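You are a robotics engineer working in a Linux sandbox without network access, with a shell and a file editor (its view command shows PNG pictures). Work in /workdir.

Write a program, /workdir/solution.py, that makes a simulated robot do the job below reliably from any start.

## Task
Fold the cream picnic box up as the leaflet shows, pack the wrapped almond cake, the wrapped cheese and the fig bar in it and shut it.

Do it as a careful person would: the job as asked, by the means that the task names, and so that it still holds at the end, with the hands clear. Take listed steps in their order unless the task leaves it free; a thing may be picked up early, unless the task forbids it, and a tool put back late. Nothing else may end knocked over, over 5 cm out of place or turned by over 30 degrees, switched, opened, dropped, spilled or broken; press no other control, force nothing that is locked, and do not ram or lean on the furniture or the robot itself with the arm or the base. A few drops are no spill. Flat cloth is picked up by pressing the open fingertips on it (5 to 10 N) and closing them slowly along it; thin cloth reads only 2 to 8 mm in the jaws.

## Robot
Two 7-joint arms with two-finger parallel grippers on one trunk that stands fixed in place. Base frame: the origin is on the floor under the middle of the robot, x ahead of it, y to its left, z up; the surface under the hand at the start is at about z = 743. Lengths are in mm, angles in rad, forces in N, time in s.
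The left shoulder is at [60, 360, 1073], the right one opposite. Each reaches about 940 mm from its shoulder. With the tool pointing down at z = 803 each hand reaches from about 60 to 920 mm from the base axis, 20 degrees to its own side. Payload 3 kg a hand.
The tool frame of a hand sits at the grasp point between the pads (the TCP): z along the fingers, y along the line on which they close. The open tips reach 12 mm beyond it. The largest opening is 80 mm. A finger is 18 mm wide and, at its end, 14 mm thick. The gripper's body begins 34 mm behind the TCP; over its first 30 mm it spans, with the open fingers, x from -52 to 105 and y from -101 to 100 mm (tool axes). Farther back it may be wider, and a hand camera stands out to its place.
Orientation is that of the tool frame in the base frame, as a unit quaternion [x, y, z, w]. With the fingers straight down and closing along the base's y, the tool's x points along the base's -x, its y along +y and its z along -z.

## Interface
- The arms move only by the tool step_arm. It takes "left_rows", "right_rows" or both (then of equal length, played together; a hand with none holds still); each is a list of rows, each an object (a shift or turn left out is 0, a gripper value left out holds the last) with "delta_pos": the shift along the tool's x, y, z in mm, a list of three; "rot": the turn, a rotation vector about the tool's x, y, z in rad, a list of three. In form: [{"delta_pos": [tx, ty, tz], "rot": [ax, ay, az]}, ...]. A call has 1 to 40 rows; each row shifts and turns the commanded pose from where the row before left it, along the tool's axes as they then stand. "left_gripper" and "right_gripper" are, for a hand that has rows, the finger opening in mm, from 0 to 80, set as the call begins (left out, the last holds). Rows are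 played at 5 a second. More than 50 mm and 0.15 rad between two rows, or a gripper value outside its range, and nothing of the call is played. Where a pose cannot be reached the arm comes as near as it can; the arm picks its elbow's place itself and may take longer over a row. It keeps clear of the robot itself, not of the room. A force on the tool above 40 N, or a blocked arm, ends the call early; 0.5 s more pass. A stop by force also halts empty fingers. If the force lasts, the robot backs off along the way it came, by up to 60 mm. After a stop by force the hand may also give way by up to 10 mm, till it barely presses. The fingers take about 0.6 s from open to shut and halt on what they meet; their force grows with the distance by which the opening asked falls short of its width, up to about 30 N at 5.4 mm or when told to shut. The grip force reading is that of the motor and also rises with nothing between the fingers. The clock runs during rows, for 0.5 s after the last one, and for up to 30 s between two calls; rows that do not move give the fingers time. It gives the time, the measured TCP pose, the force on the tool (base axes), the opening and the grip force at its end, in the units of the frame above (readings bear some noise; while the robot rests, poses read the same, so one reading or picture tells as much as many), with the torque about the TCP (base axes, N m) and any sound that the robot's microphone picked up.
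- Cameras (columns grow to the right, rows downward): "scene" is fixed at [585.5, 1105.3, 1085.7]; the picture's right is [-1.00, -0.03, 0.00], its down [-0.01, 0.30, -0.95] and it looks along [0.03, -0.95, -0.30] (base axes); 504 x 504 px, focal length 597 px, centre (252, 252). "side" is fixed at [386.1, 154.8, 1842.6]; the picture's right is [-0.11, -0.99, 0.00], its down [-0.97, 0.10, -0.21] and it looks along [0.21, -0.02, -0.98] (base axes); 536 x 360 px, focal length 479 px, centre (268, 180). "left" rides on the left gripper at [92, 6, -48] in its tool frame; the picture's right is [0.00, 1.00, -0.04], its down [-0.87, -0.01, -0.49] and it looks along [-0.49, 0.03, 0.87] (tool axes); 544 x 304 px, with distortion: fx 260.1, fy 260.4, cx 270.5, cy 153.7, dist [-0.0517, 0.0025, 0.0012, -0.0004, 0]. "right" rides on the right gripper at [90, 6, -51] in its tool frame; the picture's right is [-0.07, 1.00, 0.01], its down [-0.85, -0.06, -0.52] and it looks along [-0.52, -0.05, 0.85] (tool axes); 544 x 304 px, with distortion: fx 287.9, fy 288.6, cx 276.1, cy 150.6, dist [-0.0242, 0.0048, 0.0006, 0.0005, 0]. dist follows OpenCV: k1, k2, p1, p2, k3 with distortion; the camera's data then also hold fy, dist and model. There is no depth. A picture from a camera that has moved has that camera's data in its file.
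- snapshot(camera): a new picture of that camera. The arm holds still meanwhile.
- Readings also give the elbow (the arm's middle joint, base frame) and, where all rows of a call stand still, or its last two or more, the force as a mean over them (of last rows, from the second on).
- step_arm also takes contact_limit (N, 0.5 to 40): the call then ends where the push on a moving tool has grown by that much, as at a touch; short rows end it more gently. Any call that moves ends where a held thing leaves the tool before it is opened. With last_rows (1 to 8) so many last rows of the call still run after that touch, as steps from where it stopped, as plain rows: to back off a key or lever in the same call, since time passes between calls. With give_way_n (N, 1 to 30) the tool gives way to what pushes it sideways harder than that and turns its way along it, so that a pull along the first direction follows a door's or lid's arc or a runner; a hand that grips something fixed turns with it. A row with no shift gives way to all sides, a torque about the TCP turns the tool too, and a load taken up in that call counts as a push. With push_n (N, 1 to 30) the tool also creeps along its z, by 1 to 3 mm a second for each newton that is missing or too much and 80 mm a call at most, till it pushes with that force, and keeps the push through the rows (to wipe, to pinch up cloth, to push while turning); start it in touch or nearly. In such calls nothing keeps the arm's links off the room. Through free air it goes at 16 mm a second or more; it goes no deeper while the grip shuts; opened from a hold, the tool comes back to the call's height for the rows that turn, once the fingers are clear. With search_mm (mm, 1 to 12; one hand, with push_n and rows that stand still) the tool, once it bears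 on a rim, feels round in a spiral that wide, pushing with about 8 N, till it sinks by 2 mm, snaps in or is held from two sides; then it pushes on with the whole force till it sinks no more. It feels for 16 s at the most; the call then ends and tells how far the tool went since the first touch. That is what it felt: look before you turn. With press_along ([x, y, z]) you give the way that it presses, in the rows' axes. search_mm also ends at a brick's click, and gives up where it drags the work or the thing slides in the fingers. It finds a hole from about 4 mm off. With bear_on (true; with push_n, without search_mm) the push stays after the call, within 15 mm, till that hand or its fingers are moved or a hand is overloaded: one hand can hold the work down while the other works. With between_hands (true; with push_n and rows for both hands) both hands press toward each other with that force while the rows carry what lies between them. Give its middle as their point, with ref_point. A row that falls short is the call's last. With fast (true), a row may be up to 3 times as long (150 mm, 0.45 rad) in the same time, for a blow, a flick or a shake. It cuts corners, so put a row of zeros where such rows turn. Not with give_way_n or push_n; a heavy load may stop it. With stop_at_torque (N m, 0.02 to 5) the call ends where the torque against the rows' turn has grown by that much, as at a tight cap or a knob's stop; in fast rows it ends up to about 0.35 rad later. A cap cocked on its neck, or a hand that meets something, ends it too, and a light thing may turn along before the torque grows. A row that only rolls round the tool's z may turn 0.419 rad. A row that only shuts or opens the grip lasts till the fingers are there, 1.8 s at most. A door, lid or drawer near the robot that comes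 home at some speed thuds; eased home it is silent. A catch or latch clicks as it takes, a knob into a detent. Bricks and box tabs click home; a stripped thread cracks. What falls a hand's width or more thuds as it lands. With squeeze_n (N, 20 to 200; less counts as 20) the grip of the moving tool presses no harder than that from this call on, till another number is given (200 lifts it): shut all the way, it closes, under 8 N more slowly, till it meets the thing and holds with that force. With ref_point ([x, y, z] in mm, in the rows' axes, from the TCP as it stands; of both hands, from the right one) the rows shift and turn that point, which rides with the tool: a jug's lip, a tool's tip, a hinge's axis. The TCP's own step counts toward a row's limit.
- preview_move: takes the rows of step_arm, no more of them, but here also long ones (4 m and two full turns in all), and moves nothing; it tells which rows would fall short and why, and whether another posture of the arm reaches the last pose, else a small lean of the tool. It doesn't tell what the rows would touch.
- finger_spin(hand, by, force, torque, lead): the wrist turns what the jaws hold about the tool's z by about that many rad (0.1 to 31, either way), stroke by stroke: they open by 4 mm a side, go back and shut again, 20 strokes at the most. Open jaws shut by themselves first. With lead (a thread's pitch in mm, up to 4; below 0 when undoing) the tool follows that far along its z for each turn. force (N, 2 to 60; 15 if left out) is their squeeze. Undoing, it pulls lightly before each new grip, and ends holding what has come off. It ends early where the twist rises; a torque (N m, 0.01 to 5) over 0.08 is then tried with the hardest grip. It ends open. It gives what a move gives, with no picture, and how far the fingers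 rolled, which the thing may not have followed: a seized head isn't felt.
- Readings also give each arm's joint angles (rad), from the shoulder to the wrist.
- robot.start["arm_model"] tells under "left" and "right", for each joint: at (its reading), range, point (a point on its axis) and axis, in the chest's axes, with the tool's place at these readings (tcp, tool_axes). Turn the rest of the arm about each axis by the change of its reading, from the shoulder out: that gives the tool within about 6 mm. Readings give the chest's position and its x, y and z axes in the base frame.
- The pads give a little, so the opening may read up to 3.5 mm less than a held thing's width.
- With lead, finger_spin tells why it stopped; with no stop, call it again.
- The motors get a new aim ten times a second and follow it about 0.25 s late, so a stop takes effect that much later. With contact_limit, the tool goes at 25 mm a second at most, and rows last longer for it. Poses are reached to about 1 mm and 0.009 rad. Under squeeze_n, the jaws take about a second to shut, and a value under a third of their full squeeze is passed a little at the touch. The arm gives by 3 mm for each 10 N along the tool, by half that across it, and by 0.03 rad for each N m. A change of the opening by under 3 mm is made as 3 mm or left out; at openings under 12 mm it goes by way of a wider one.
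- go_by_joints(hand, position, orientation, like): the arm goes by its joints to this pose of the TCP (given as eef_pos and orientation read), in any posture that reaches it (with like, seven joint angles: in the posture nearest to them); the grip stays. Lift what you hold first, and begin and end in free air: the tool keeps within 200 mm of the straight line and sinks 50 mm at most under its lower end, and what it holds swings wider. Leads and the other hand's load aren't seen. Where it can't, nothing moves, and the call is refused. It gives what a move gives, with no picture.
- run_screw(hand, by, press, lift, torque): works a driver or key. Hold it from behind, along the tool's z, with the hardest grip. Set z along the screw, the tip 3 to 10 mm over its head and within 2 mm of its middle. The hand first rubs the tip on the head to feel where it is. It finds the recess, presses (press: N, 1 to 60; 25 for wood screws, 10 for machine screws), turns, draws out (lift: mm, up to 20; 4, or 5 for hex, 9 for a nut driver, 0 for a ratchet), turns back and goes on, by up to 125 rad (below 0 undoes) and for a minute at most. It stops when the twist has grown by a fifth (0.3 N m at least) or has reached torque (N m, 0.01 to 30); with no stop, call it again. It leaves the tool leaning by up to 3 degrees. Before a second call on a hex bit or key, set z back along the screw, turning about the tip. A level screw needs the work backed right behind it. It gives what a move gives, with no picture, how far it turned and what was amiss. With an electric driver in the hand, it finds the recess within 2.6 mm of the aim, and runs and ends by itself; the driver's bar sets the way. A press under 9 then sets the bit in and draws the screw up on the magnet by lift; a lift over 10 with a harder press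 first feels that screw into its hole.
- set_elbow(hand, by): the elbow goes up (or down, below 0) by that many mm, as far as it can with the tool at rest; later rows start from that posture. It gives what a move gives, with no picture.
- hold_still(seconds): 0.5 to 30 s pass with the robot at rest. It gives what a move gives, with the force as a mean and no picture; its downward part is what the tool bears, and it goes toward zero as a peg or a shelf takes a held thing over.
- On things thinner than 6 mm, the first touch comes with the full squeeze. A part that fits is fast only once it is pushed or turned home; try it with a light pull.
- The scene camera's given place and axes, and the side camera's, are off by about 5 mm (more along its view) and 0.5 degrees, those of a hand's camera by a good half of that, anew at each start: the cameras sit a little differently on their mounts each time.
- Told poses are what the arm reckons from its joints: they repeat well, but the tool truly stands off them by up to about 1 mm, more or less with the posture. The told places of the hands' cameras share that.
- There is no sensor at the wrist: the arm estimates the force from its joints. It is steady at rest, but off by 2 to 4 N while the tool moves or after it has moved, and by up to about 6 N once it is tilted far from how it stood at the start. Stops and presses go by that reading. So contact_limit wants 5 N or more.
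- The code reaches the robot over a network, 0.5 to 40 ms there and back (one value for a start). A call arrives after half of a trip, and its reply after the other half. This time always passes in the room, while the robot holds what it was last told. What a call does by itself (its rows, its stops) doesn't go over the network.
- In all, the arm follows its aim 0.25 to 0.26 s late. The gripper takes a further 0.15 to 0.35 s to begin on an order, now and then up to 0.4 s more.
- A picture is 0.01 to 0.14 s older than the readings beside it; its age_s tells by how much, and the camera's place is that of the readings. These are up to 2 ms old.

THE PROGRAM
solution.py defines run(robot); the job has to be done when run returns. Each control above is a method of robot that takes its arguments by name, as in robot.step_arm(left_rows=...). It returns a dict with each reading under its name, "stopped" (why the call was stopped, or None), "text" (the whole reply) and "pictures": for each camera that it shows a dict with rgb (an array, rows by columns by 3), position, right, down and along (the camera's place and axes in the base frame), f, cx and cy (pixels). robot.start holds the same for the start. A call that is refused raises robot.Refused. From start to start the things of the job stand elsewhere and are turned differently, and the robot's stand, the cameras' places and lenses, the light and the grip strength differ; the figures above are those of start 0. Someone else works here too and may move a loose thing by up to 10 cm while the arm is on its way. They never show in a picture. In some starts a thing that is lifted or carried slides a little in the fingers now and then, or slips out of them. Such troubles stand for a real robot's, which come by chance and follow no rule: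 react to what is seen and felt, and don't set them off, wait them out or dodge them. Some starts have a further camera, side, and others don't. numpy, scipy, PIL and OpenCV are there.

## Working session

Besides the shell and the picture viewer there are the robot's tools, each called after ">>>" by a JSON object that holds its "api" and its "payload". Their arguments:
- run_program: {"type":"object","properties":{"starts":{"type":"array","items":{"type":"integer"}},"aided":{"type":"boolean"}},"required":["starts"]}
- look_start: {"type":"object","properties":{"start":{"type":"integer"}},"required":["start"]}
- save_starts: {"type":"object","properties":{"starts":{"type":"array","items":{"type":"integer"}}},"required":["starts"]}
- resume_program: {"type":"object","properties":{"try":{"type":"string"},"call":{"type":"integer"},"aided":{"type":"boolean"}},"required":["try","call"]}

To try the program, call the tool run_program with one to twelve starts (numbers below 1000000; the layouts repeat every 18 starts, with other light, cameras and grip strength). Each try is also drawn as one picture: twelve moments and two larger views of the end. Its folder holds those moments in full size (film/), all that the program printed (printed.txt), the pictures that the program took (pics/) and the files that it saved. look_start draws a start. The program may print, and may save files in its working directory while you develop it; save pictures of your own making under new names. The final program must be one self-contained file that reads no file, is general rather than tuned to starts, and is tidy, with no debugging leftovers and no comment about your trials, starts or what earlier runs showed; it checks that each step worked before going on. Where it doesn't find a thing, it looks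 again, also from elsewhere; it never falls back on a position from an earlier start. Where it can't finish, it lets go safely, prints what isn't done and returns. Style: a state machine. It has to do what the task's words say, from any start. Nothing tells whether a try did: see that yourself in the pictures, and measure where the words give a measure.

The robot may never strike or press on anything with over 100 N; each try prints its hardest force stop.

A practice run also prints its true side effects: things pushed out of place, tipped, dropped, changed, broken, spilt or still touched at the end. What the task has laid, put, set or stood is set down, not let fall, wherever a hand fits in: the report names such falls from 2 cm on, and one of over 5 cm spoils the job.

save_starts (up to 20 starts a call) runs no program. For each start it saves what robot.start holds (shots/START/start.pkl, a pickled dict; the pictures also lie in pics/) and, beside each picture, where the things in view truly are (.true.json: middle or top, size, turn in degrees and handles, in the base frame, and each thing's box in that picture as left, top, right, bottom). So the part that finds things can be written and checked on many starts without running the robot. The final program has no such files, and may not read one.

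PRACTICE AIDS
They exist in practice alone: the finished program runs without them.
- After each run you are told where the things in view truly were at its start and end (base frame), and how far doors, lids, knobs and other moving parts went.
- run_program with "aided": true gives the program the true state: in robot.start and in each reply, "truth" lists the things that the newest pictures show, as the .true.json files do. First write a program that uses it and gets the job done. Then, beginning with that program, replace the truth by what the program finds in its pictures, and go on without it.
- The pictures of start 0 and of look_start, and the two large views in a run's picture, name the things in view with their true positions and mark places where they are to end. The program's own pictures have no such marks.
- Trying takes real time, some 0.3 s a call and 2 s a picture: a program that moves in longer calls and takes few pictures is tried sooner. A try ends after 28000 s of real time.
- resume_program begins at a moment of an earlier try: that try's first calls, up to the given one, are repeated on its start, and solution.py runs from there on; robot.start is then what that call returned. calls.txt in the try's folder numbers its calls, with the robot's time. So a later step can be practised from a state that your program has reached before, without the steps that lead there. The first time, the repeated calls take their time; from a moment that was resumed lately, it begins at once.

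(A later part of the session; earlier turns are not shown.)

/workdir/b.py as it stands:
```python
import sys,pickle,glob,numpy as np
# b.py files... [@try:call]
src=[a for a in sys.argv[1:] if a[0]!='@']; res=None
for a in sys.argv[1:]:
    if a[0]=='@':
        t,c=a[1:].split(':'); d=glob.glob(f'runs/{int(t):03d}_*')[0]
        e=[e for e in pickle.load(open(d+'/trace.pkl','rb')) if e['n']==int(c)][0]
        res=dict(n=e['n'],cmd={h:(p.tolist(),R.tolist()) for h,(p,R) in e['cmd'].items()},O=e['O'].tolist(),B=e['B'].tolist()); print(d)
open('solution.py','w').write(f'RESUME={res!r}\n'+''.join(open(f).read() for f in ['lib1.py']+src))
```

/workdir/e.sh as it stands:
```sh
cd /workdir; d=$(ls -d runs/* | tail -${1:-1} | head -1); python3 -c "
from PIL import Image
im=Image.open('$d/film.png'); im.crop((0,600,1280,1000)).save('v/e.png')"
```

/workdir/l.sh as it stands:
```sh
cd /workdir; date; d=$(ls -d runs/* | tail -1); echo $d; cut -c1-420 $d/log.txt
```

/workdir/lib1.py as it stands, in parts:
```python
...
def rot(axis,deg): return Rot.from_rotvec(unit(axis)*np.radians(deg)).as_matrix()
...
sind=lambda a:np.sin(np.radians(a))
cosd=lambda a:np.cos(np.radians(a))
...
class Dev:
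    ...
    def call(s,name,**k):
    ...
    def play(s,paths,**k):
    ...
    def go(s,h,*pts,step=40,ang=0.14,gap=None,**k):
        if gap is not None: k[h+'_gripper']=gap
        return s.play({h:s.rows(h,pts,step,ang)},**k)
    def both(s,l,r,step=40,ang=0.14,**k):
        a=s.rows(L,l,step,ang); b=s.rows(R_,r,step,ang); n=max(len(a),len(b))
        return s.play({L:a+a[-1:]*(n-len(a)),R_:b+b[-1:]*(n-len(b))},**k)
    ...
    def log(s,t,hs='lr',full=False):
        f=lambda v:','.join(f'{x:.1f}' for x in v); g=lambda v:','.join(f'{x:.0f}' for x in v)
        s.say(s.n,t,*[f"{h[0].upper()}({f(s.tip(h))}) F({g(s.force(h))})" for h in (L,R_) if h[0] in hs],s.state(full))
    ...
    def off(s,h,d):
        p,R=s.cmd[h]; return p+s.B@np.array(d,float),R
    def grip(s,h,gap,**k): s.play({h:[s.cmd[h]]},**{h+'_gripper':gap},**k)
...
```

>>> {"api": "resume_program", "payload": {"try": "034_start12", "call": 72, "aided": true}}

```text
start 12: the program ran to its end; ended at 206 s after 16 calls; force stops 0; side effects: wj box right side is still touched; wj box inner is still touched; picture: runs/036_start12/film.png
truly, at the start (base frame, mm): cream picnic box middle [651.0, 251.0, 745.0], turned 10.0 degrees; wrapped almond cake middle [603.0, -173.0, 765.0], turned -34.0 degrees; cream picnic box inside top [651.0, 253.0, 747.0], turned 10.0 degrees; wrapped cheese middle [654.0, -97.0, 763.0], turned -88.0 degrees; fig bar middle [735.0, -69.0, 764.0], turned 129.0 degrees; cream picnic box left side middle [531.0, 231.0, 745.0], turned to 0.0 degrees (shut 90.0, open 0.0); picnic serving board middle [671.0, -119.0, 749.0], turned 133.0 degrees; cream picnic box left back ear middle [510.0, 356.0, 745.0], turned to 0.0 degrees (shut 90.0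, open 0.0); cream picnic box back wall middle [630.0, 377.0, 745.0], turned to -0.0 degrees (shut 90.0, open 0.0); cream picnic box left front ear middle [552.0, 105.0, 745.0], turned to -0.0 degrees (shut 90.0, open 0.0); cream picnic box front wall middle [672.0, 126.0, 745.0], turned to -0.0 degrees (shut 90.0, open 0.0); cream picnic box left lid wing middle [498.0, 482.0, 745.0], turned to 0.0 degrees (shut 90.0, open 0.0); cream picnic box right side middle [772.0, 272.0, 745.0], turned to 0.0 degrees (shut 90.0, open 0.0); cream picnic box lid middle [610.0, 497.0, 745.0], turned to 0.0 degrees (shut 90.0, open 0.0); cream picnic box right back ear middle [750.0, 397.0, 745.0], turned to 0.0 degrees (shut 90.0, open 0.0); cream picnic box wall top middle [677.0, 97.0, 745.0], turned to -0.0 degrees (shut 90.0, open 0.0)
truly, at the end (base frame, mm): cream picnic box middle [546.0, 223.0, 757.0], turned 17.0 degrees; wrapped almond cake middle [603.0, -173.0, 765.0], turned -34.0 degrees; cream picnic box inside top [546.0, 225.0, 759.0], turned 17.0 degrees; wrapped cheese middle [654.0, -97.0, 763.0], turned -88.0 degrees; fig bar middle [735.0, -69.0, 764.0], turned 129.0 degrees; cream picnic box right back ear middle [584.0, 336.0, 773.0], turned to 94.5 degrees (shut 90.0, open 0.0); cream picnic box left front ear middle [513.0, 107.0, 794.0], turned to 83.5 degrees (shut 90.0, open 0.0); cream picnic box right side middle [640.0, 253.0, 773.0], turned to 92.0 degrees (shut 90.0, open 0.0); cream picnic box left side middle [455.0, 195.0, 793.0], turned to 85.6 degrees (shut 90.0, open 0.0); cream picnic box inner wall middle [590.0, 107.0, 829.0], turned to 6.7 degrees (shut 90.0, open 0.0); cream picnic box wall top middle [590.0, 98.0, 802.0], turned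 to 51.4 degrees (shut 90.0, open 0.0); cream picnic box front wall middle [583.0, 111.0, 779.0], turned to 49.9 degrees (shut 90.0, open 0.0); cream picnic box back wall middle [508.0, 345.0, 756.0], turned to 2.1 degrees (shut 90.0, open 0.0); cream picnic box right front ear middle [641.0, 149.0, 777.0], turned to 88.5 degrees (shut 90.0, open 0.0); cream picnic box left back ear middle [450.0, 305.0, 790.0], turned to 73.6 degrees (shut 90.0, open 0.0); cream picnic box right lid wing middle [578.0, 498.0, 747.0], turned to 2.7 degrees (shut 90.0, open 0.0)
truly, parts that move: cream picnic box left side turns from 90 (shut) to 0 (open) degrees: 0 at the start, 0 to 92 on the way, 85.6 at the end; cream picnic box left back ear turns from 90 (shut) to 0 (open) degrees: 0 at the start, 0 to 74.2 on the way, 73.6 at the end; cream picnic box back wall turns from 90 (shut) to 0 (open) degrees: -0 at the start, -1.2 to 2.1 on the way, 2.1 at the end; cream picnic box left front ear turns from 90 (shut) to 0 (open) degrees: -0 at the start, -0 to 90.1 on the way, 83.5 at the end; cream picnic box front wall turns from 90 (shut) to 0 (open) degrees: -0 at the start, -0 to 90.5 on the way, 49.9 at the end; cream picnic box left lid wing turns from 90 (shut) to 0 (open) degrees: 0 at the start, 0 to 0 on the way, 0 at the end; cream picnic box right side turns from 90 (shut) to 0 (open) degrees: 0 at the start, 0 to 92 on the way, 92 at the end; cream picnic box lid turns from 90 (shut) to 0 (open) degrees: 0 at the start, 0 to 0 on the way, -0 at the end
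```

```bash
sh /workdir/l.sh; sh /workdir/e.sh
```

```text
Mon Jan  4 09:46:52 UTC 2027
runs/036_start12
73 down L(96.2,61.0,29.2) F(-3,3,3) R(-28.0,-54.9,40.1) F(-2,-2,9) L=91 R=90 LF=90 RF=90 LB=74 RB=95 F=90 T=97 I=21 box=[529,243,745]/4/0
74 swung L(98.1,61.9,29.4) F(5,4,1) R(-50.4,-57.5,34.6) F(-6,0,2) L=92 R=87 LF=89 RF=87 F=64 T=73 I=10 box=[555,219,745]/22/0
76 gap60 L(100.4,66.8,29.3) F(9,11,-2) R(-50.2,-99.5,25.5) F(-12,-13,23) R=92 RF=89 F=62 T=78 I=11 box=[557,227,745]/21/0
77 gap 55.3 L(99.9,68.2,29.5) F(6,16,-1) R(-49.6,-99.1,23.5) F(-9,-11,18) R=90 RF=88 F=61 T=81 box=[557,226,745]/22/0
78 t-8 52.6 L(99.3,67.8,30.4) F(6,13,1) R(-49.2,-99.6,22.8) F(-10,-11,14) F=59 T=83 B=-1 box=[557,225,746]/22/0
79 t-4 50.2 L(98.6,67.2,30.9) F(4,12,4) R(-48.3,-101.5,21.8) F(-8,-12,12) R=89 RF=87 F=56 T=86 I=12 box=[557,224,746]/23/1
80 t0 48.5 L(98.3,67.0,31.3) F(3,12,6) R(-48.6,-101.4,21.1) F(-7,-11,8) L=91 R=88 LF=88 RF=86 F=54 T=88 box=[557,223,747]/23/1
81 t5 46.7 L(98.3,66.9,31.9) F(2,12,6) R(-48.4,-102.6,20.7) F(-7,-10,6) L=88 LF=86 RF=85 F=49 T=75 I=10 box=[557,222,747]/24/1
82 t9 45.6 L(98.4,67.1,31.8) F(3,12,6) R(-48.4,-102.6,20.5) F(-6,-13,7) L=86 LF=83 F=46 T=76 box=[558,222,747]/24/1
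83 t0 44.8 L(98.5,67.8,29.4) F(4,14,1) R(-46.1,-102.3,19.5) F(-4,-14,5) L=90 LF=86 RF=84 F=45 T=80 I=11 B=0 box=[559,222,746]/24/0
84 t-5 43.9 L(98.2,67.5,29.5) F(2,14,4) R(-45.6,-103.6,18.5) F(-1,-12,5) L=92 R=87 LF=88 RF=85 F=47 T=81 box=[558,222,746]/25/0
85 t0 43.9 L(97.6,67.6,30.0) F(2,14,4) R(-46.1,-104.2,18.1) F(-3,-14,5) L=90 LF=87 RF=84 F=48 T=78 B=-1 box=[558,221,746]/25/0
87 open L=91 R=86 LF=88 RF=84 LB=74 RB=95 F=51 T=52 I=7 B=0 box=[557,216,745]/24/0
88 up L=86 R=92 LF=84 RF=88 RB=94 F=50 B=2 RW=3 box=[546,223,757]/17/6
```

```bash
cd /workdir && cat > t.py <<'EOF'
def wall_grip(A,sg,y,w,back=0,r=27,lift=0,lean=10):
    Rw=rot(Y,sg*lean); p=np.array([sg*96.5,y,1.5+lift])+Rw@(0,0,r)
    return A.P(*p,Rw@rot(X,-back)@rot(Z,w))
def roll(A,w=40):
    P=A.P; G=lambda lift,lean=10:wall_grip(A,1,60,-90,15,27,lift,lean)
    A.pt[R_]=(-8.6,-40,12)
    def S(xo,y,z,t): return P(xo+80*sind(w)*cosd(t),y,z,rot(Z,w)@rot(X,-t),(-8.6,-40,12))
    A.both([G(0,1)],[S(-128,-205,150,20),S(-128,-205,70,20)],step=25)
    A.go(R_,*[S(-128,-110-109*cosd(a),109*sind(a)-14,np.interp(a,(50,80),(20,37))) for a in range(50,91,5)],S(-128,-106,95,37)); A.log('up')
    A.go(R_,S(-99,-104,95,37),step=5); A.log('wall')
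    def over(a,r):
        z=52.4+r*cosd(a)+1.5*sind(a)
        return S(-99.3,-101.6+r*sind(a)-1.5*cosd(a),z,max(2,np.degrees(np.arcsin((z-46)/80))))
    A.go(R_,*[over(a,np.interp(a,(50,95),(43,55))) for a in range(6,103,6)]); A.log('over')
    A.pt[R_]=(0,-46.5,12); p,R=A.cmd[R_]; x,y,z=A.B.T@(p+R@A.pt[R_]-A.O)
    def C(w,g=80,y=y,z=z): return P(x,y,z,rot(Z,w),(0,-g/2-6.5,12))
    A.go(R_,C(110)); A.log('half'); A.go(R_,C(180)); A.log('swung')
    for g in np.linspace(80,y-6.5+104.5,7)[1:]:
        A.go(R_,C(180,g),gap=g)
    A.log(f'gap{g:.1f}'); yc=y-6.5-g/2
    A.pt[R_]=TIP; A.strict=False
    def Q(y,z,t): return P(x,y,z,rot(X,t)@rot(Z,180))
    A.go(R_,Q(yc-2,32,-6),step=3); A.log('down')
    A.go(R_,Q(-94,24,-10),gap=30); A.go(R_,Q(-96,17,-12),step=3); A.log('gap30')
    A.go(R_,*[Q(-99,17,-12)]*3,gap=0); A.log(f"gap {A.last['right_finger_gap']}")
    for y,z,t in ((-98,17.5,-8),(-97,18,-4),(-97,18.5,0),(-97,19,5),(-97,19,9),(-98,18,0),(-100,17,-5),(-98,17,0)):
        A.go(R_,Q(y,z,t),ang=.02,gap=0); A.log(f"t{t} {A.last['right_finger_gap']}")
    A.call('hold_still',seconds=3); A.grip(R_,70); A.log('open','',True)
    A.go(R_,Q(-98.2,90,0),step=8); A.log('up','')
def main(A,P):
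    roll(A)
EOF
python3 b.py t.py @34:66
```

```text
runs/034_start12
```

>>> {"api": "resume_program", "payload": {"try": "034_start12", "call": 66, "aided": true}}

```text
start 12: the program ran to its end; ended at 209 s after 27 calls; force stops 0; side effects: wj box right side is still touched; picture: runs/037_start12/film.png
truly, at the start (base frame, mm): cream picnic box middle [651.0, 251.0, 745.0], turned 10.0 degrees; wrapped almond cake middle [603.0, -173.0, 765.0], turned -34.0 degrees; cream picnic box inside top [651.0, 253.0, 747.0], turned 10.0 degrees; wrapped cheese middle [654.0, -97.0, 763.0], turned -88.0 degrees; fig bar middle [735.0, -69.0, 764.0], turned 129.0 degrees; cream picnic box left side middle [531.0, 231.0, 745.0], turned to 0.0 degrees (shut 90.0, open 0.0); picnic serving board middle [671.0, -119.0, 749.0], turned 133.0 degrees; cream picnic box left back ear middle [510.0, 356.0, 745.0], turned to 0.0 degrees (shut 90.0, open 0.0); cream picnic box back wall middle [630.0, 377.0, 745.0], turned to -0.0 degrees (shut 90.0, open 0.0); cream picnic box left front ear middle [552.0, 105.0, 745.0], turned to -0.0 degrees (shut 90.0, open 0.0); cream picnic box front wall middle [672.0, 126.0, 745.0], turned to -0.0 degrees (shut 90.0, open 0.0); cream picnic box left lid wing middle [498.0, 482.0, 745.0], turned to 0.0 degrees (shut 90.0, open 0.0); cream picnic box right side middle [772.0, 272.0, 745.0], turned to 0.0 degrees (shut 90.0, open 0.0); cream picnic box lid middle [610.0, 497.0, 745.0], turned to 0.0 degrees (shut 90.0, open 0.0); cream picnic box right back ear middle [750.0, 397.0, 745.0], turned to 0.0 degrees (shut 90.0, open 0.0); cream picnic box wall top middle [677.0, 97.0, 745.0], turned to -0.0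 degrees (shut 90.0, open 0.0)
truly, at the end (base frame, mm): cream picnic box middle [530.0, 241.0, 745.0], turned 5.0 degrees; wrapped almond cake middle [603.0, -173.0, 765.0], turned -34.0 degrees; cream picnic box inside top [530.0, 243.0, 747.0], turned 5.0 degrees; wrapped cheese middle [654.0, -97.0, 763.0], turned -88.0 degrees; fig bar middle [735.0, -69.0, 764.0], turned 129.0 degrees; cream picnic box right back ear middle [590.0, 343.0, 771.0], turned to 94.5 degrees (shut 90.0, open 0.0); cream picnic box right side middle [627.0, 250.0, 771.0], turned to 88.8 degrees (shut 90.0, open 0.0); cream picnic box wall top middle [539.0, 143.0, 797.0], turned to 76.2 degrees (shut 90.0, open 0.0); cream picnic box left front ear middle [471.0, 137.0, 771.0], turned to 89.6 degrees (shut 90.0, open 0.0); cream picnic box inner wall middle [538.0, 147.0, 773.0], turned to 102.8 degrees (shut 90.0, open 0.0); cream picnic box front wall middle [539.0, 140.0, 771.0], turned to 89.6 degrees (shut 90.0, open 0.0); cream picnic box back wall middle [518.0, 368.0, 745.0], turned to 0.0 degrees (shut 90.0, open 0.0); cream picnic box left side middle [433.0, 233.0, 771.0], turned to 88.6 degrees (shut 90.0, open 0.0); cream picnic box right front ear middle [606.0, 150.0, 771.0], turned to 89.6 degrees (shut 90.0, open 0.0); cream picnic box left back ear middle [451.0, 341.0, 771.0], turned to 74.1 degrees (shut 90.0, open 0.0); cream picnic box right lid wing middle [619.0, 503.0, 745.0], turned to 0.1 degrees (shut 90.0, open 0.0)
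truly, parts that move: cream picnic box left side turns from 90 (shut) to 0 (open) degrees: 0 at the start, 0 to 90.7 on the way, 88.6 at the end; cream picnic box left back ear turns from 90 (shut) to 0 (open) degrees: 0 at the start, 0 to 74.2 on the way, 74.1 at the end; cream picnic box back wall turns from 90 (shut) to 0 (open) degrees: -0 at the start, -0.5 to 0.7 on the way, 0 at the end; cream picnic box left front ear turns from 90 (shut) to 0 (open) degrees: -0 at the start, -0 to 90.1 on the way, 89.6 at the end; cream picnic box front wall turns from 90 (shut) to 0 (open) degrees: -0 at the start, -0 to 90.5 on the way, 89.6 at the end; cream picnic box left lid wing turns from 90 (shut) to 0 (open) degrees: 0 at the start, 0 to 0 on the way, 0 at the end; cream picnic box right side turns from 90 (shut) to 0 (open) degrees: 0 at the start, 0 to 90.1 on the way, 88.8 at the end; cream picnic box lid turns from 90 (shut) to 0 (open) degrees: 0 at the start, 0 to 0 on the way, -0 at the end
```

```bash
sh /workdir/l.sh; sh /workdir/e.sh
```

```text
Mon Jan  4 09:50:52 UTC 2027
runs/037_start12
68 up L(96.2,60.9,29.4) F(-1,2,2) R(-86.9,-105.8,95.6) F(1,-2,3) L=70 R=88 LF=86 RF=89 LB=74 RB=95 F=82 T=8 I=7 box=[527,244,745]/4/0
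69 wall L(96.9,61.0,29.2) F(3,2,2) R(-57.7,-103.7,95.6) F(-3,-3,-1) L=88 R=89 LF=89 RF=90 F=88 T=5 I=5 box=[530,242,745]/5/0
70 over L(96.4,61.1,29.2) F(0,1,4) R(-47.3,-47.3,47.7) F(-2,-4,7) L=91 LF=90 F=90 T=91 I=12 box=[529,244,745]/4/0
71 half L(96.5,59.7,29.3) F(-2,-0,4) R(-48.9,-56.0,46.7) F(1,2,2) L=90 R=90 T=95 I=9 box=[531,240,745]/6/0
72 swung L(96.7,59.9,29.3) F(-2,-0,3) R(-49.8,-55.7,45.7) F(-2,2,3) F=89 box=[532,240,745]/6/0
78 gap40.0 L(96.8,60.7,29.1) F(1,1,3) R(-49.6,-38.0,45.2) F(0,-3,3) F=88 T=97 I=11 box=[532,241,745]/6/0
79 down L(96.7,60.7,29.1) F(1,2,4) R(-49.1,-85.7,36.2) F(0,-2,8) I=28 box=[531,241,745]/6/0
81 gap30 L(96.5,60.1,29.2) F(-0,-2,5) R(-50.2,-93.6,18.9) F(1,1,4) F=89 I=61
82 gap 12.0 L(97.6,61.7,29.2) F(2,1,5) R(-49.9,-98.6,19.9) F(-4,-3,4) L=88 R=89 RB=94 F=90 T=70 I=110 box=[532,242,745]/6/0
83 t-8 10.6 L(97.5,61.7,29.2) F(1,1,6) R(-50.5,-97.6,19.6) F(-1,-3,3) box=[531,243,745]/5/0
84 t-4 9.7 L(97.2,61.5,29.2) F(2,2,6) R(-51.4,-96.7,19.2) F(-3,-1,1) 
85 t0 9.1 L(97.3,61.4,29.0) F(1,2,6) R(-50.7,-97.3,19.5) F(-3,-2,-1) T=68 I=112 box=[531,242,745]/5/0
86 t5 9.9 L(97.2,61.0,29.5) F(1,2,8) R(-50.4,-96.6,19.4) F(-2,-1,-0) T=66 I=114 box=[531,242,745]/6/0
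87 t9 10.8 L(96.8,60.2,29.7) F(-0,0,7) R(-50.7,-97.1,19.7) F(-2,1,-1) T=65 I=115 box=[531,241,745]/6/0
88 t0 9.3 L(97.2,61.1,29.1) F(1,0,4) R(-50.3,-97.9,19.4) F(-2,-2,-1) L=89 T=75 I=105 box=[531,242,745]/6/0
89 t-5 9.7 L(97.0,60.3,28.9) F(0,0,4) R(-50.6,-99.3,18.7) F(-2,0,2) T=79 I=101 box=[531,241,745]/6/0
90 t0 9.3 L(97.1,60.8,28.9) F(2,-0,4) R(-50.7,-98.1,18.9) F(-3,-2,3) T=76 I=104
92 open L=89 R=89 LF=90 RF=90 LB=74 RB=94 F=90 T=76 I=103 box=[530,241,745]/5/0
93 up 
```

```bash
cd /workdir && cp t.py f2.py
cat > g1.py <<'EOF'
def chain(B,Lid=0,Fl=0):
    p=np.array([0,101.5,1.5]); R=rot(X,B); p1=p+R@(0,50.9,0); R1=rot(X,B+Lid); p2=p1+R1@(0,193.1,0)
    return (p1,R1),(p2,rot(X,B+Lid+Fl))
def back(A):
    P=A.P; A.pt={L:TIP,R_:TIP}; W=rot(Z,180)
    A.go(R_,P(0,-98.2,90,W),gap=30); A.go(R_,P(0,-98.2,14,W),step=12)
    for z in (7,4,2): A.go(R_,P(0,-98.2,z,W),step=1.5); A.log(f'palm{z}','r')
    A.go(R_,P(0,-98.2,20,W),step=5); A.grip(L,40); A.grip(R_,0); A.log('pinch','r')
    p,R=A.cmd[L]; A.go(L,(p-R[:,2]*40,R),(p-R[:,2]*40+Z*90,R),step=20)
    def box(u): Rb=rot(X,20*min(u,2-u)); return np.array([0,-100-110*min(u,1),50*min(u,2-u)**.5])-Rb@(0,-100,0),Rb
    def rh(u): o,Rb=box(u); return P(*(o+Rb@(0,-98.2,20)),Rb@W)
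    def lh(u,B,Lid,Fl,r=18):
        o,Rb=box(u); p,Rf=chain(B,Lid,Fl)[1]; return P(*(o+Rb@(p+Rf@(0,r,0))),Rb@Rf@rot(X,-90))
    A.go(L,P(0,330,230,rot(X,-45)),lh(1,-2.7,-2,0,150),gap=80)
    A.go(R_,*[rh(u) for u in np.linspace(0,1,15)[1:]**2]); A.log('lifted','r')
    A.go(L,lh(1,-2.7,-2,0),step=15); A.grip(L,0); A.log(f"flap {A.last['left_finger_gap']}")
    U=np.linspace(0,1,15)[1:]; U=1-(1-U)**2
    A.play({L:[lh(1+u,15*u,10*u,0,18+u) for u in U],R_:[rh(1+u) for u in U]}); A.log('level')
    A.go(L,*[lh(2,b,15,0,19) for b in range(20,56,4)]); A.log('B55')
    A.go(L,*[lh(2,b,15,0,19) for b in range(56,93,4)]); A.log('B90'); A.call('hold_still',seconds=3)
    A.go(L,*[lh(2,b,10,0,18) for b in range(85,44,-5)]); A.log('B45')
    A.go(L,*[lh(2,45,10,f,18) for f in range(5,106,5)]); A.log('Fl105'); A.call('hold_still',seconds=3)
    A.go(L,*[lh(2,45,10,f,18) for f in range(100,59,-5)]); A.grip(L,80); A.log('open','')
    A.go(L,lh(2,45,10,60,110),step=15); A.grip(R_,60); A.go(R_,A.off(R_,(0,0,110)),step=20); A.log('free','',True)
    A.O+=A.B@(0,-110,0); A.call('hold_still',seconds=1)
def main(A,P):
    back(A)
EOF
python3 b.py g1.py @37:93
```

```text
runs/037_start12
```

>>> {"api": "resume_program", "payload": {"try": "037_start12", "call": 93, "aided": true}}

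```text
start 12: the program ran to its end; ended at 266 s after 26 calls; force stops 0; side effects: none; picture: runs/038_start12/film.png
truly, at the start (base frame, mm): cream picnic box middle [651.0, 251.0, 745.0], turned 10.0 degrees; wrapped almond cake middle [603.0, -173.0, 765.0], turned -34.0 degrees; cream picnic box inside top [651.0, 253.0, 747.0], turned 10.0 degrees; wrapped cheese middle [654.0, -97.0, 763.0], turned -88.0 degrees; fig bar middle [735.0, -69.0, 764.0], turned 129.0 degrees; cream picnic box left side middle [531.0, 231.0, 745.0], turned to 0.0 degrees (shut 90.0, open 0.0); picnic serving board middle [671.0, -119.0, 749.0], turned 133.0 degrees; cream picnic box left back ear middle [510.0, 356.0, 745.0], turned to 0.0 degrees (shut 90.0, open 0.0); cream picnic box back wall middle [630.0, 377.0, 745.0], turned to -0.0 degrees (shut 90.0, open 0.0); cream picnic box left front ear middle [552.0, 105.0, 745.0], turned to -0.0 degrees (shut 90.0, open 0.0); cream picnic box front wall middle [672.0, 126.0, 745.0], turned to -0.0 degrees (shut 90.0, open 0.0); cream picnic box left lid wing middle [498.0, 482.0, 745.0], turned to 0.0 degrees (shut 90.0, open 0.0); cream picnic box right side middle [772.0, 272.0, 745.0], turned to 0.0 degrees (shut 90.0, open 0.0); cream picnic box lid middle [610.0, 497.0, 745.0], turned to 0.0 degrees (shut 90.0, open 0.0); cream picnic box right back ear middle [750.0, 397.0, 745.0], turned to 0.0 degrees (shut 90.0, open 0.0); cream picnic box wall top middle [677.0, 97.0, 745.0], turned to -0.0 degrees (shut 90.0, open 0.0)
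truly, at the end (base frame, mm): cream picnic box middle [540.0, 131.0, 746.0], turned 5.0 degrees; wrapped almond cake middle [603.0, -173.0, 765.0], turned -34.0 degrees; cream picnic box inside top [539.0, 133.0, 747.0], turned 5.0 degrees; wrapped cheese middle [654.0, -97.0, 763.0], turned -88.0 degrees; fig bar middle [735.0, -69.0, 764.0], turned 129.0 degrees; cream picnic box wall top middle [548.0, 33.0, 797.0], turned to 79.4 degrees (shut 90.0, open 0.0); cream picnic box inner wall middle [548.0, 36.0, 772.0], turned to 99.7 degrees (shut 90.0, open 0.0); cream picnic box front wall middle [548.0, 29.0, 771.0], turned to 89.5 degrees (shut 90.0, open 0.0); cream picnic box right front ear middle [616.0, 39.0, 771.0], turned to 89.6 degrees (shut 90.0, open 0.0); cream picnic box left front ear middle [481.0, 27.0, 771.0], turned to 89.6 degrees (shut 90.0, open 0.0); cream picnic box right side middle [636.0, 139.0, 771.0], turned to 88.9 degrees (shut 90.0, open 0.0); cream picnic box left side middle [443.0, 122.0, 771.0], turned to 88.8 degrees (shut 90.0, open 0.0); cream picnic box lid flap middle [513.0, 441.0, 877.0], turned to 53.4 degrees (shut 90.0, open 0.0); cream picnic box right back ear middle [600.0, 232.0, 773.0], turned to 94.4 degrees (shut 90.0, open 0.0); picnic serving board middle [671.0, -119.0, 749.0], turned 133.0 degrees; cream picnic box left back ear middle [461.0, 230.0, 773.0], turned to 74.3 degrees (shut 90.0, open 0.0)
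truly, parts that move: cream picnic box left side turns from 90 (shut) to 0 (open) degrees: 0 at the start, 0 to 90.7 on the way, 88.8 at the end; cream picnic box left back ear turns from 90 (shut) to 0 (open) degrees: 0 at the start, 0 to 74.3 on the way, 74.3 at the end; cream picnic box back wall turns from 90 (shut) to 0 (open) degrees: -0 at the start, -0.5 to -0 on the way, 0 at the end; cream picnic box left front ear turns from 90 (shut) to 0 (open) degrees: -0 at the start, -0 to 90.6 on the way, 89.6 at the end; cream picnic box front wall turns from 90 (shut) to 0 (open) degrees: -0 at the start, -0 to 90.5 on the way, 89.5 at the end; cream picnic box left lid wing turns from 90 (shut) to 0 (open) degrees: 0 at the start, 0 to 0.3 on the way, 0.3 at the end; cream picnic box right side turns from 90 (shut) to 0 (open) degrees: 0 at the start, 0 to 90.1 on the way, 88.9 at the end; cream picnic box lid turns from 90 (shut) to 0 (open) degrees: 0 at the start, -1.9 to 90.2 on the way, 36.9 at the end
```

```bash
sh /workdir/l.sh; sh /workdir/e.sh
```

```text
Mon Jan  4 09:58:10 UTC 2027
runs/038_start12
96 palm7 R(0.5,-97.2,9.3) F(-2,-1,3) L=89 R=89 LF=90 RF=90 LB=74 RB=94 F=90 T=80 I=100 box=[530,242,745]/5/0
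  TEXT 97 heard: click, click
97 palm4 R(0.6,-97.0,9.2) F(-2,-1,9) T=81 I=98
98 palm2 R(0.7,-96.1,9.2) F(-4,-2,12) LF=91
101 pinch R(0.3,-98.0,19.9) F(-1,-1,-2) LF=90 I=99 box=[530,241,745]/5/0
104 lifted R(0.0,-215.0,69.7) F(0,1,-2) box=[540,125,829]/5/20
106 flap 2.9 L(-0.4,230.8,191.6) F(1,2,5) R(0.0,-215.0,69.8) F(0,-1,-2) Lid=-2 Fl=-1
107 level L(-0.6,233.7,104.0) F(3,4,6) R(0.4,-208.0,20.3) F(1,-2,1) Lid=11 Fl=1 box=[540,131,747]/5/1
108 B55 L(-0.6,105.7,236.9) F(1,2,1) R(0.3,-207.1,21.3) F(-1,-1,1) Lid=55 Fl=-5 box=[539,134,755]/5/5
  TEXT 109 left hand out of reach, approached as far as the arm can: row 10 (row 10: the arm would meet the other arm; short by 19.0 mm and 0.07 rad)
109 B90 L(0.2,-54.0,259.2) F(-1,2,-6) R(0.5,-208.6,20.8) F(-1,-4,2) T=82 I=98 Lid=90 Fl=-12 box=[539,134,768]/5/12
111 B45 L(0.9,147.9,209.6) F(3,-0,3) R(0.2,-207.5,20.8) F(-0,-0,1) T=80 I=100 Lid=51 Fl=-6 box=[540,133,753]/5/4
112 Fl105 L(0.6,120.7,201.7) F(-2,-7,-9) R(0.3,-207.2,20.7) F(-0,2,-1) Lid=50 Fl=98 box=[539,133,754]/5/4
115 open I=101 Lid=37 Fl=53 box=[539,132,746]/5/0
118 free L=89 R=89 LF=90 RF=90 LB=74 RB=94 F=90 T=79 I=100 Fl=53 box=[540,131,746]/5/0
```

```bash
cd /workdir && ls && cat lib1.py && cat g1.py
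```

```text
b.py
cam.py
e.sh
e1.py
f1.py
f2.py
g1.py
kin.py
l.sh
lib0.py
lib1.py
ortho_all.py
pics
runs
s1.py
s2.py
s3.py
shots
solution.py
start0
t.py
t1.py
t10.py
t11.py
t2.py
t3.py
t4.py
t5.py
t6.py
t7.py
t8.py
t9.py
truth.py
v
import numpy as np, cv2, pickle
from scipy.spatial.transform import Rotation as Rot
def unit(v):
    v=np.asarray(v,float); return v/np.linalg.norm(v)
def rot(axis,deg): return Rot.from_rotvec(unit(axis)*np.radians(deg)).as_matrix()
def rvec(R): return Rot.from_matrix(R).as_rotvec()
sind=lambda a:np.sin(np.radians(a))
cosd=lambda a:np.cos(np.radians(a))
X,Y,Z=np.eye(3); I3=np.eye(3)
DOWN=np.diag([-1.,1.,-1.]); L,R_='left','right'; TIP=(0,0,12)
SHORT={'left side':'L','right side':'R','left front ear':'LF','right front ear':'RF','left back ear':'LB','right back ear':'RB','front wall':'F','wall top':'T','inner wall':'I','back wall':'B','lid':'Lid','left lid wing':'LW','right lid wing':'RW','lid flap':'Fl'}
def tr(r): return {t['name'].replace('cream picnic box ',''):t for t in r.get('truth',[])}
class Quit(Exception): pass
class Dev:
    strict=True
    def __init__(s,robot):
        np.set_printoptions(precision=1,suppress=True,linewidth=200)
        s.r=robot; s.last=dict(robot.start); s.cmd={}; s.sync(); s.n=0; s.shorts=0; s.trace=[]
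        s.f=open('log.txt','w'); s.pt={L:TIP,R_:TIP}; s.shown={}; s.O=np.zeros(3); s.B=I3; s.pics=[]
        if RESUME:
            s.n=RESUME['n']; s.cmd={h:(np.array(p),np.array(R)) for h,(p,R) in RESUME['cmd'].items()}; s.O=np.array(RESUME['O']); s.B=np.array(RESUME['B'])
        if 'cream picnic box' not in tr(s.last): s.look()
        if not RESUME:
            s.O[2]=tr(s.last)['cream picnic box']['centre'][2]-1.7; s.fine()
    def call(s,name,**k):
        s.last={**s.last,'stopped':None,**getattr(s.r,name)(**k)}; s.n+=1
        t=s.last.get('text','')
        for ln in t.split('\n'):
            if any(w in ln for w in ('click','thud','crack','sound','short','heard')): s.say('  TEXT',s.n,ln[:260])
        if 'short by' in t and name=='step_arm':
            s.shorts+=1
            for h in (L,R_):
                if h+'_rows' in k: s.cmd[h]=s.pose(h)
        if s.last['stopped']: s.say('  STOP',s.last['stopped'][:90]); s.sync()
        s.trace.append(dict(n=s.n,cmd=dict(s.cmd),O=s.O.copy(),B=s.B.copy(),last={k:v for k,v in s.last.items() if k!='pictures'}))
        if s.shorts>3 or s.last['stopped'] and s.strict: raise Quit
        return s.last
    def end(s):
        pickle.dump(s.trace,open('trace.pkl','wb'))
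        if s.pics: pickle.dump(s.pics,open('shots.pkl','wb'))
    def pose(s,h): return np.array(s.last[h+'_eef_pos'],float),Rot.from_quat(s.last[h+'_orientation']).as_matrix()
    def sync(s):
        for h in (L,R_): s.cmd[h]=s.pose(h)
    def play(s,paths,**k):
        n=len(next(iter(paths.values())))
        for a in range(0,n,40):
            args=dict(k)
            for h,P in paths.items():
                rows=[]; p0,R0=s.cmd[h]
                for p,R in P[a:a+40]:
                    rows.append({'delta_pos':(R0.T@(p-p0)).tolist(),'rot':rvec(R0.T@R).tolist()}); p0,R0=p,R
                args[h+'_rows']=rows; s.cmd[h]=(p0,R0)
            if s.call('step_arm',**args)['stopped']: return False
        return True
    def rows(s,h,pts,step,ang):
        p0,R0=s.cmd[h]; out=[]
        for p,R in pts:
            rv=rvec(R0.T@R); n=max(1,int(np.ceil(np.linalg.norm(p-p0)/step)),int(np.ceil(np.linalg.norm(rv)/ang)))
            out+=[(p0+(p-p0)*i/n,R0@Rot.from_rotvec(rv*i/n).as_matrix()) for i in range(1,n+1)]; p0,R0=p,R
        return out
    def go(s,h,*pts,step=40,ang=0.14,gap=None,**k):
        if gap is not None: k[h+'_gripper']=gap
        return s.play({h:s.rows(h,pts,step,ang)},**k)
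    def both(s,l,r,step=40,ang=0.14,**k):
        a=s.rows(L,l,step,ang); b=s.rows(R_,r,step,ang); n=max(len(a),len(b))
        return s.play({L:a+a[-1:]*(n-len(a)),R_:b+b[-1:]*(n-len(b))},**k)
    def P(s,x,y,z,R=I3,pt=TIP):
        R=s.B@R@DOWN; return s.O+s.B@np.array([x,y,z])-R@np.array(pt),R
    def tip(s,h,pt=None):
        p,R=s.pose(h); return s.B.T@(p+R@np.array(s.pt[h] if pt is None else pt)-s.O)
    def force(s,h): return s.B.T@s.last[h+'_ft_force']
    def ang(s,k):
        T=tr(s.last); return next((T[n]['now'] for n,v in SHORT.items() if v==k and n in T),None)
    def state(s,full=False):
        T=tr(s.last); o=[]
        d={v:f"{T[k]['now']:.0f}".replace('-0','0') for k,v in SHORT.items() if k in T}
        b=T.get('cream picnic box')
        if b: d['box']=f"{[int(x) for x in b['centre']]}/{b['yaw']:.0f}/{b['tilt']}".replace(' ','')
        for k,v in d.items():
            if v!=s.shown.get(k,'0') or (full and v!='0'): o.append(k+'='+v)
            s.shown[k]=v
        return ' '.join(o)
    def log(s,t,hs='lr',full=False):
        f=lambda v:','.join(f'{x:.1f}' for x in v); g=lambda v:','.join(f'{x:.0f}' for x in v)
        s.say(s.n,t,*[f"{h[0].upper()}({f(s.tip(h))}) F({g(s.force(h))})" for h in (L,R_) if h[0] in hs],s.state(full))
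    def say(s,*a): print(*a,file=s.f,flush=True)
    def off(s,h,d):
        p,R=s.cmd[h]; return p+s.B@np.array(d,float),R
    def grip(s,h,gap,**k): s.play({h:[s.cmd[h]]},**{h+'_gripper':gap},**k)
    def look(s,c='scene',keep=False):
        s.call('snapshot',camera=c)
        if keep: s.pics.append(dict(s.last['pictures'][c],truth=tr(s.last),n=s.n,cam=c))
    def fine(s):
        T=tr(s.last); M={'left side':(-96.5,0),'right side':(96.5,0),'front wall':(0,-101.6),'back wall':(0,101.5)}
        m=[(0,0)]+[v for k,v in M.items() if k in T]; w=[T['cream picnic box']['centre'][:2]]+[T[k]['pivot'][:2] for k in M if k in T]
        m=np.array(m)@[1,1j]; w=np.array(w)@[1,1j]; y=T['cream picnic box']['yaw']
        if len(m)>2:
            d=(np.degrees(np.angle(np.sum((w-w.mean())*np.conj(m-m.mean()))))-y+180)%360-180; y+=np.clip(d,-.5,.5)
        o=w.mean()-np.exp(1j*np.radians(y))*m.mean(); s.O[:2]=o.real,o.imag; s.B=rot(Z,y)
def run(robot):
    A=Dev(robot)
    try: main(A,A.P)
    except Quit: A.log('quit')
    finally: A.end()
def chain(B,Lid=0,Fl=0):
    p=np.array([0,101.5,1.5]); R=rot(X,B); p1=p+R@(0,50.9,0); R1=rot(X,B+Lid); p2=p1+R1@(0,193.1,0)
    return (p1,R1),(p2,rot(X,B+Lid+Fl))
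def back(A):
    P=A.P; A.pt={L:TIP,R_:TIP}; W=rot(Z,180)
    A.go(R_,P(0,-98.2,90,W),gap=30); A.go(R_,P(0,-98.2,14,W),step=12)
    for z in (7,4,2): A.go(R_,P(0,-98.2,z,W),step=1.5); A.log(f'palm{z}','r')
    A.go(R_,P(0,-98.2,20,W),step=5); A.grip(L,40); A.grip(R_,0); A.log('pinch','r')
    p,R=A.cmd[L]; A.go(L,(p-R[:,2]*40,R),(p-R[:,2]*40+Z*90,R),step=20)
    def box(u): Rb=rot(X,20*min(u,2-u)); return np.array([0,-100-110*min(u,1),50*min(u,2-u)**.5])-Rb@(0,-100,0),Rb
    def rh(u): o,Rb=box(u); return P(*(o+Rb@(0,-98.2,20)),Rb@W)
    def lh(u,B,Lid,Fl,r=18):
        o,Rb=box(u); p,Rf=chain(B,Lid,Fl)[1]; return P(*(o+Rb@(p+Rf@(0,r,0))),Rb@Rf@rot(X,-90))
    A.go(L,P(0,330,230,rot(X,-45)),lh(1,-2.7,-2,0,150),gap=80)
    A.go(R_,*[rh(u) for u in np.linspace(0,1,15)[1:]**2]); A.log('lifted','r')
    A.go(L,lh(1,-2.7,-2,0),step=15); A.grip(L,0); A.log(f"flap {A.last['left_finger_gap']}")
    U=np.linspace(0,1,15)[1:]; U=1-(1-U)**2
    A.play({L:[lh(1+u,15*u,10*u,0,18+u) for u in U],R_:[rh(1+u) for u in U]}); A.log('level')
    A.go(L,*[lh(2,b,15,0,19) for b in range(20,56,4)]); A.log('B55')
    A.go(L,*[lh(2,b,15,0,19) for b in range(56,93,4)]); A.log('B90'); A.call('hold_still',seconds=3)
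    A.go(L,*[lh(2,b,10,0,18) for b in range(85,44,-5)]); A.log('B45')
    A.go(L,*[lh(2,45,10,f,18) for f in range(5,106,5)]); A.log('Fl105'); A.call('hold_still',seconds=3)
    A.go(L,*[lh(2,45,10,f,18) for f in range(100,59,-5)]); A.grip(L,80); A.log('open','')
    A.go(L,lh(2,45,10,60,110),step=15); A.grip(R_,60); A.go(R_,A.off(R_,(0,0,110)),step=20); A.log('free','',True)
    A.O+=A.B@(0,-110,0); A.call('hold_still',seconds=1)
def main(A,P):
    back(A)
```

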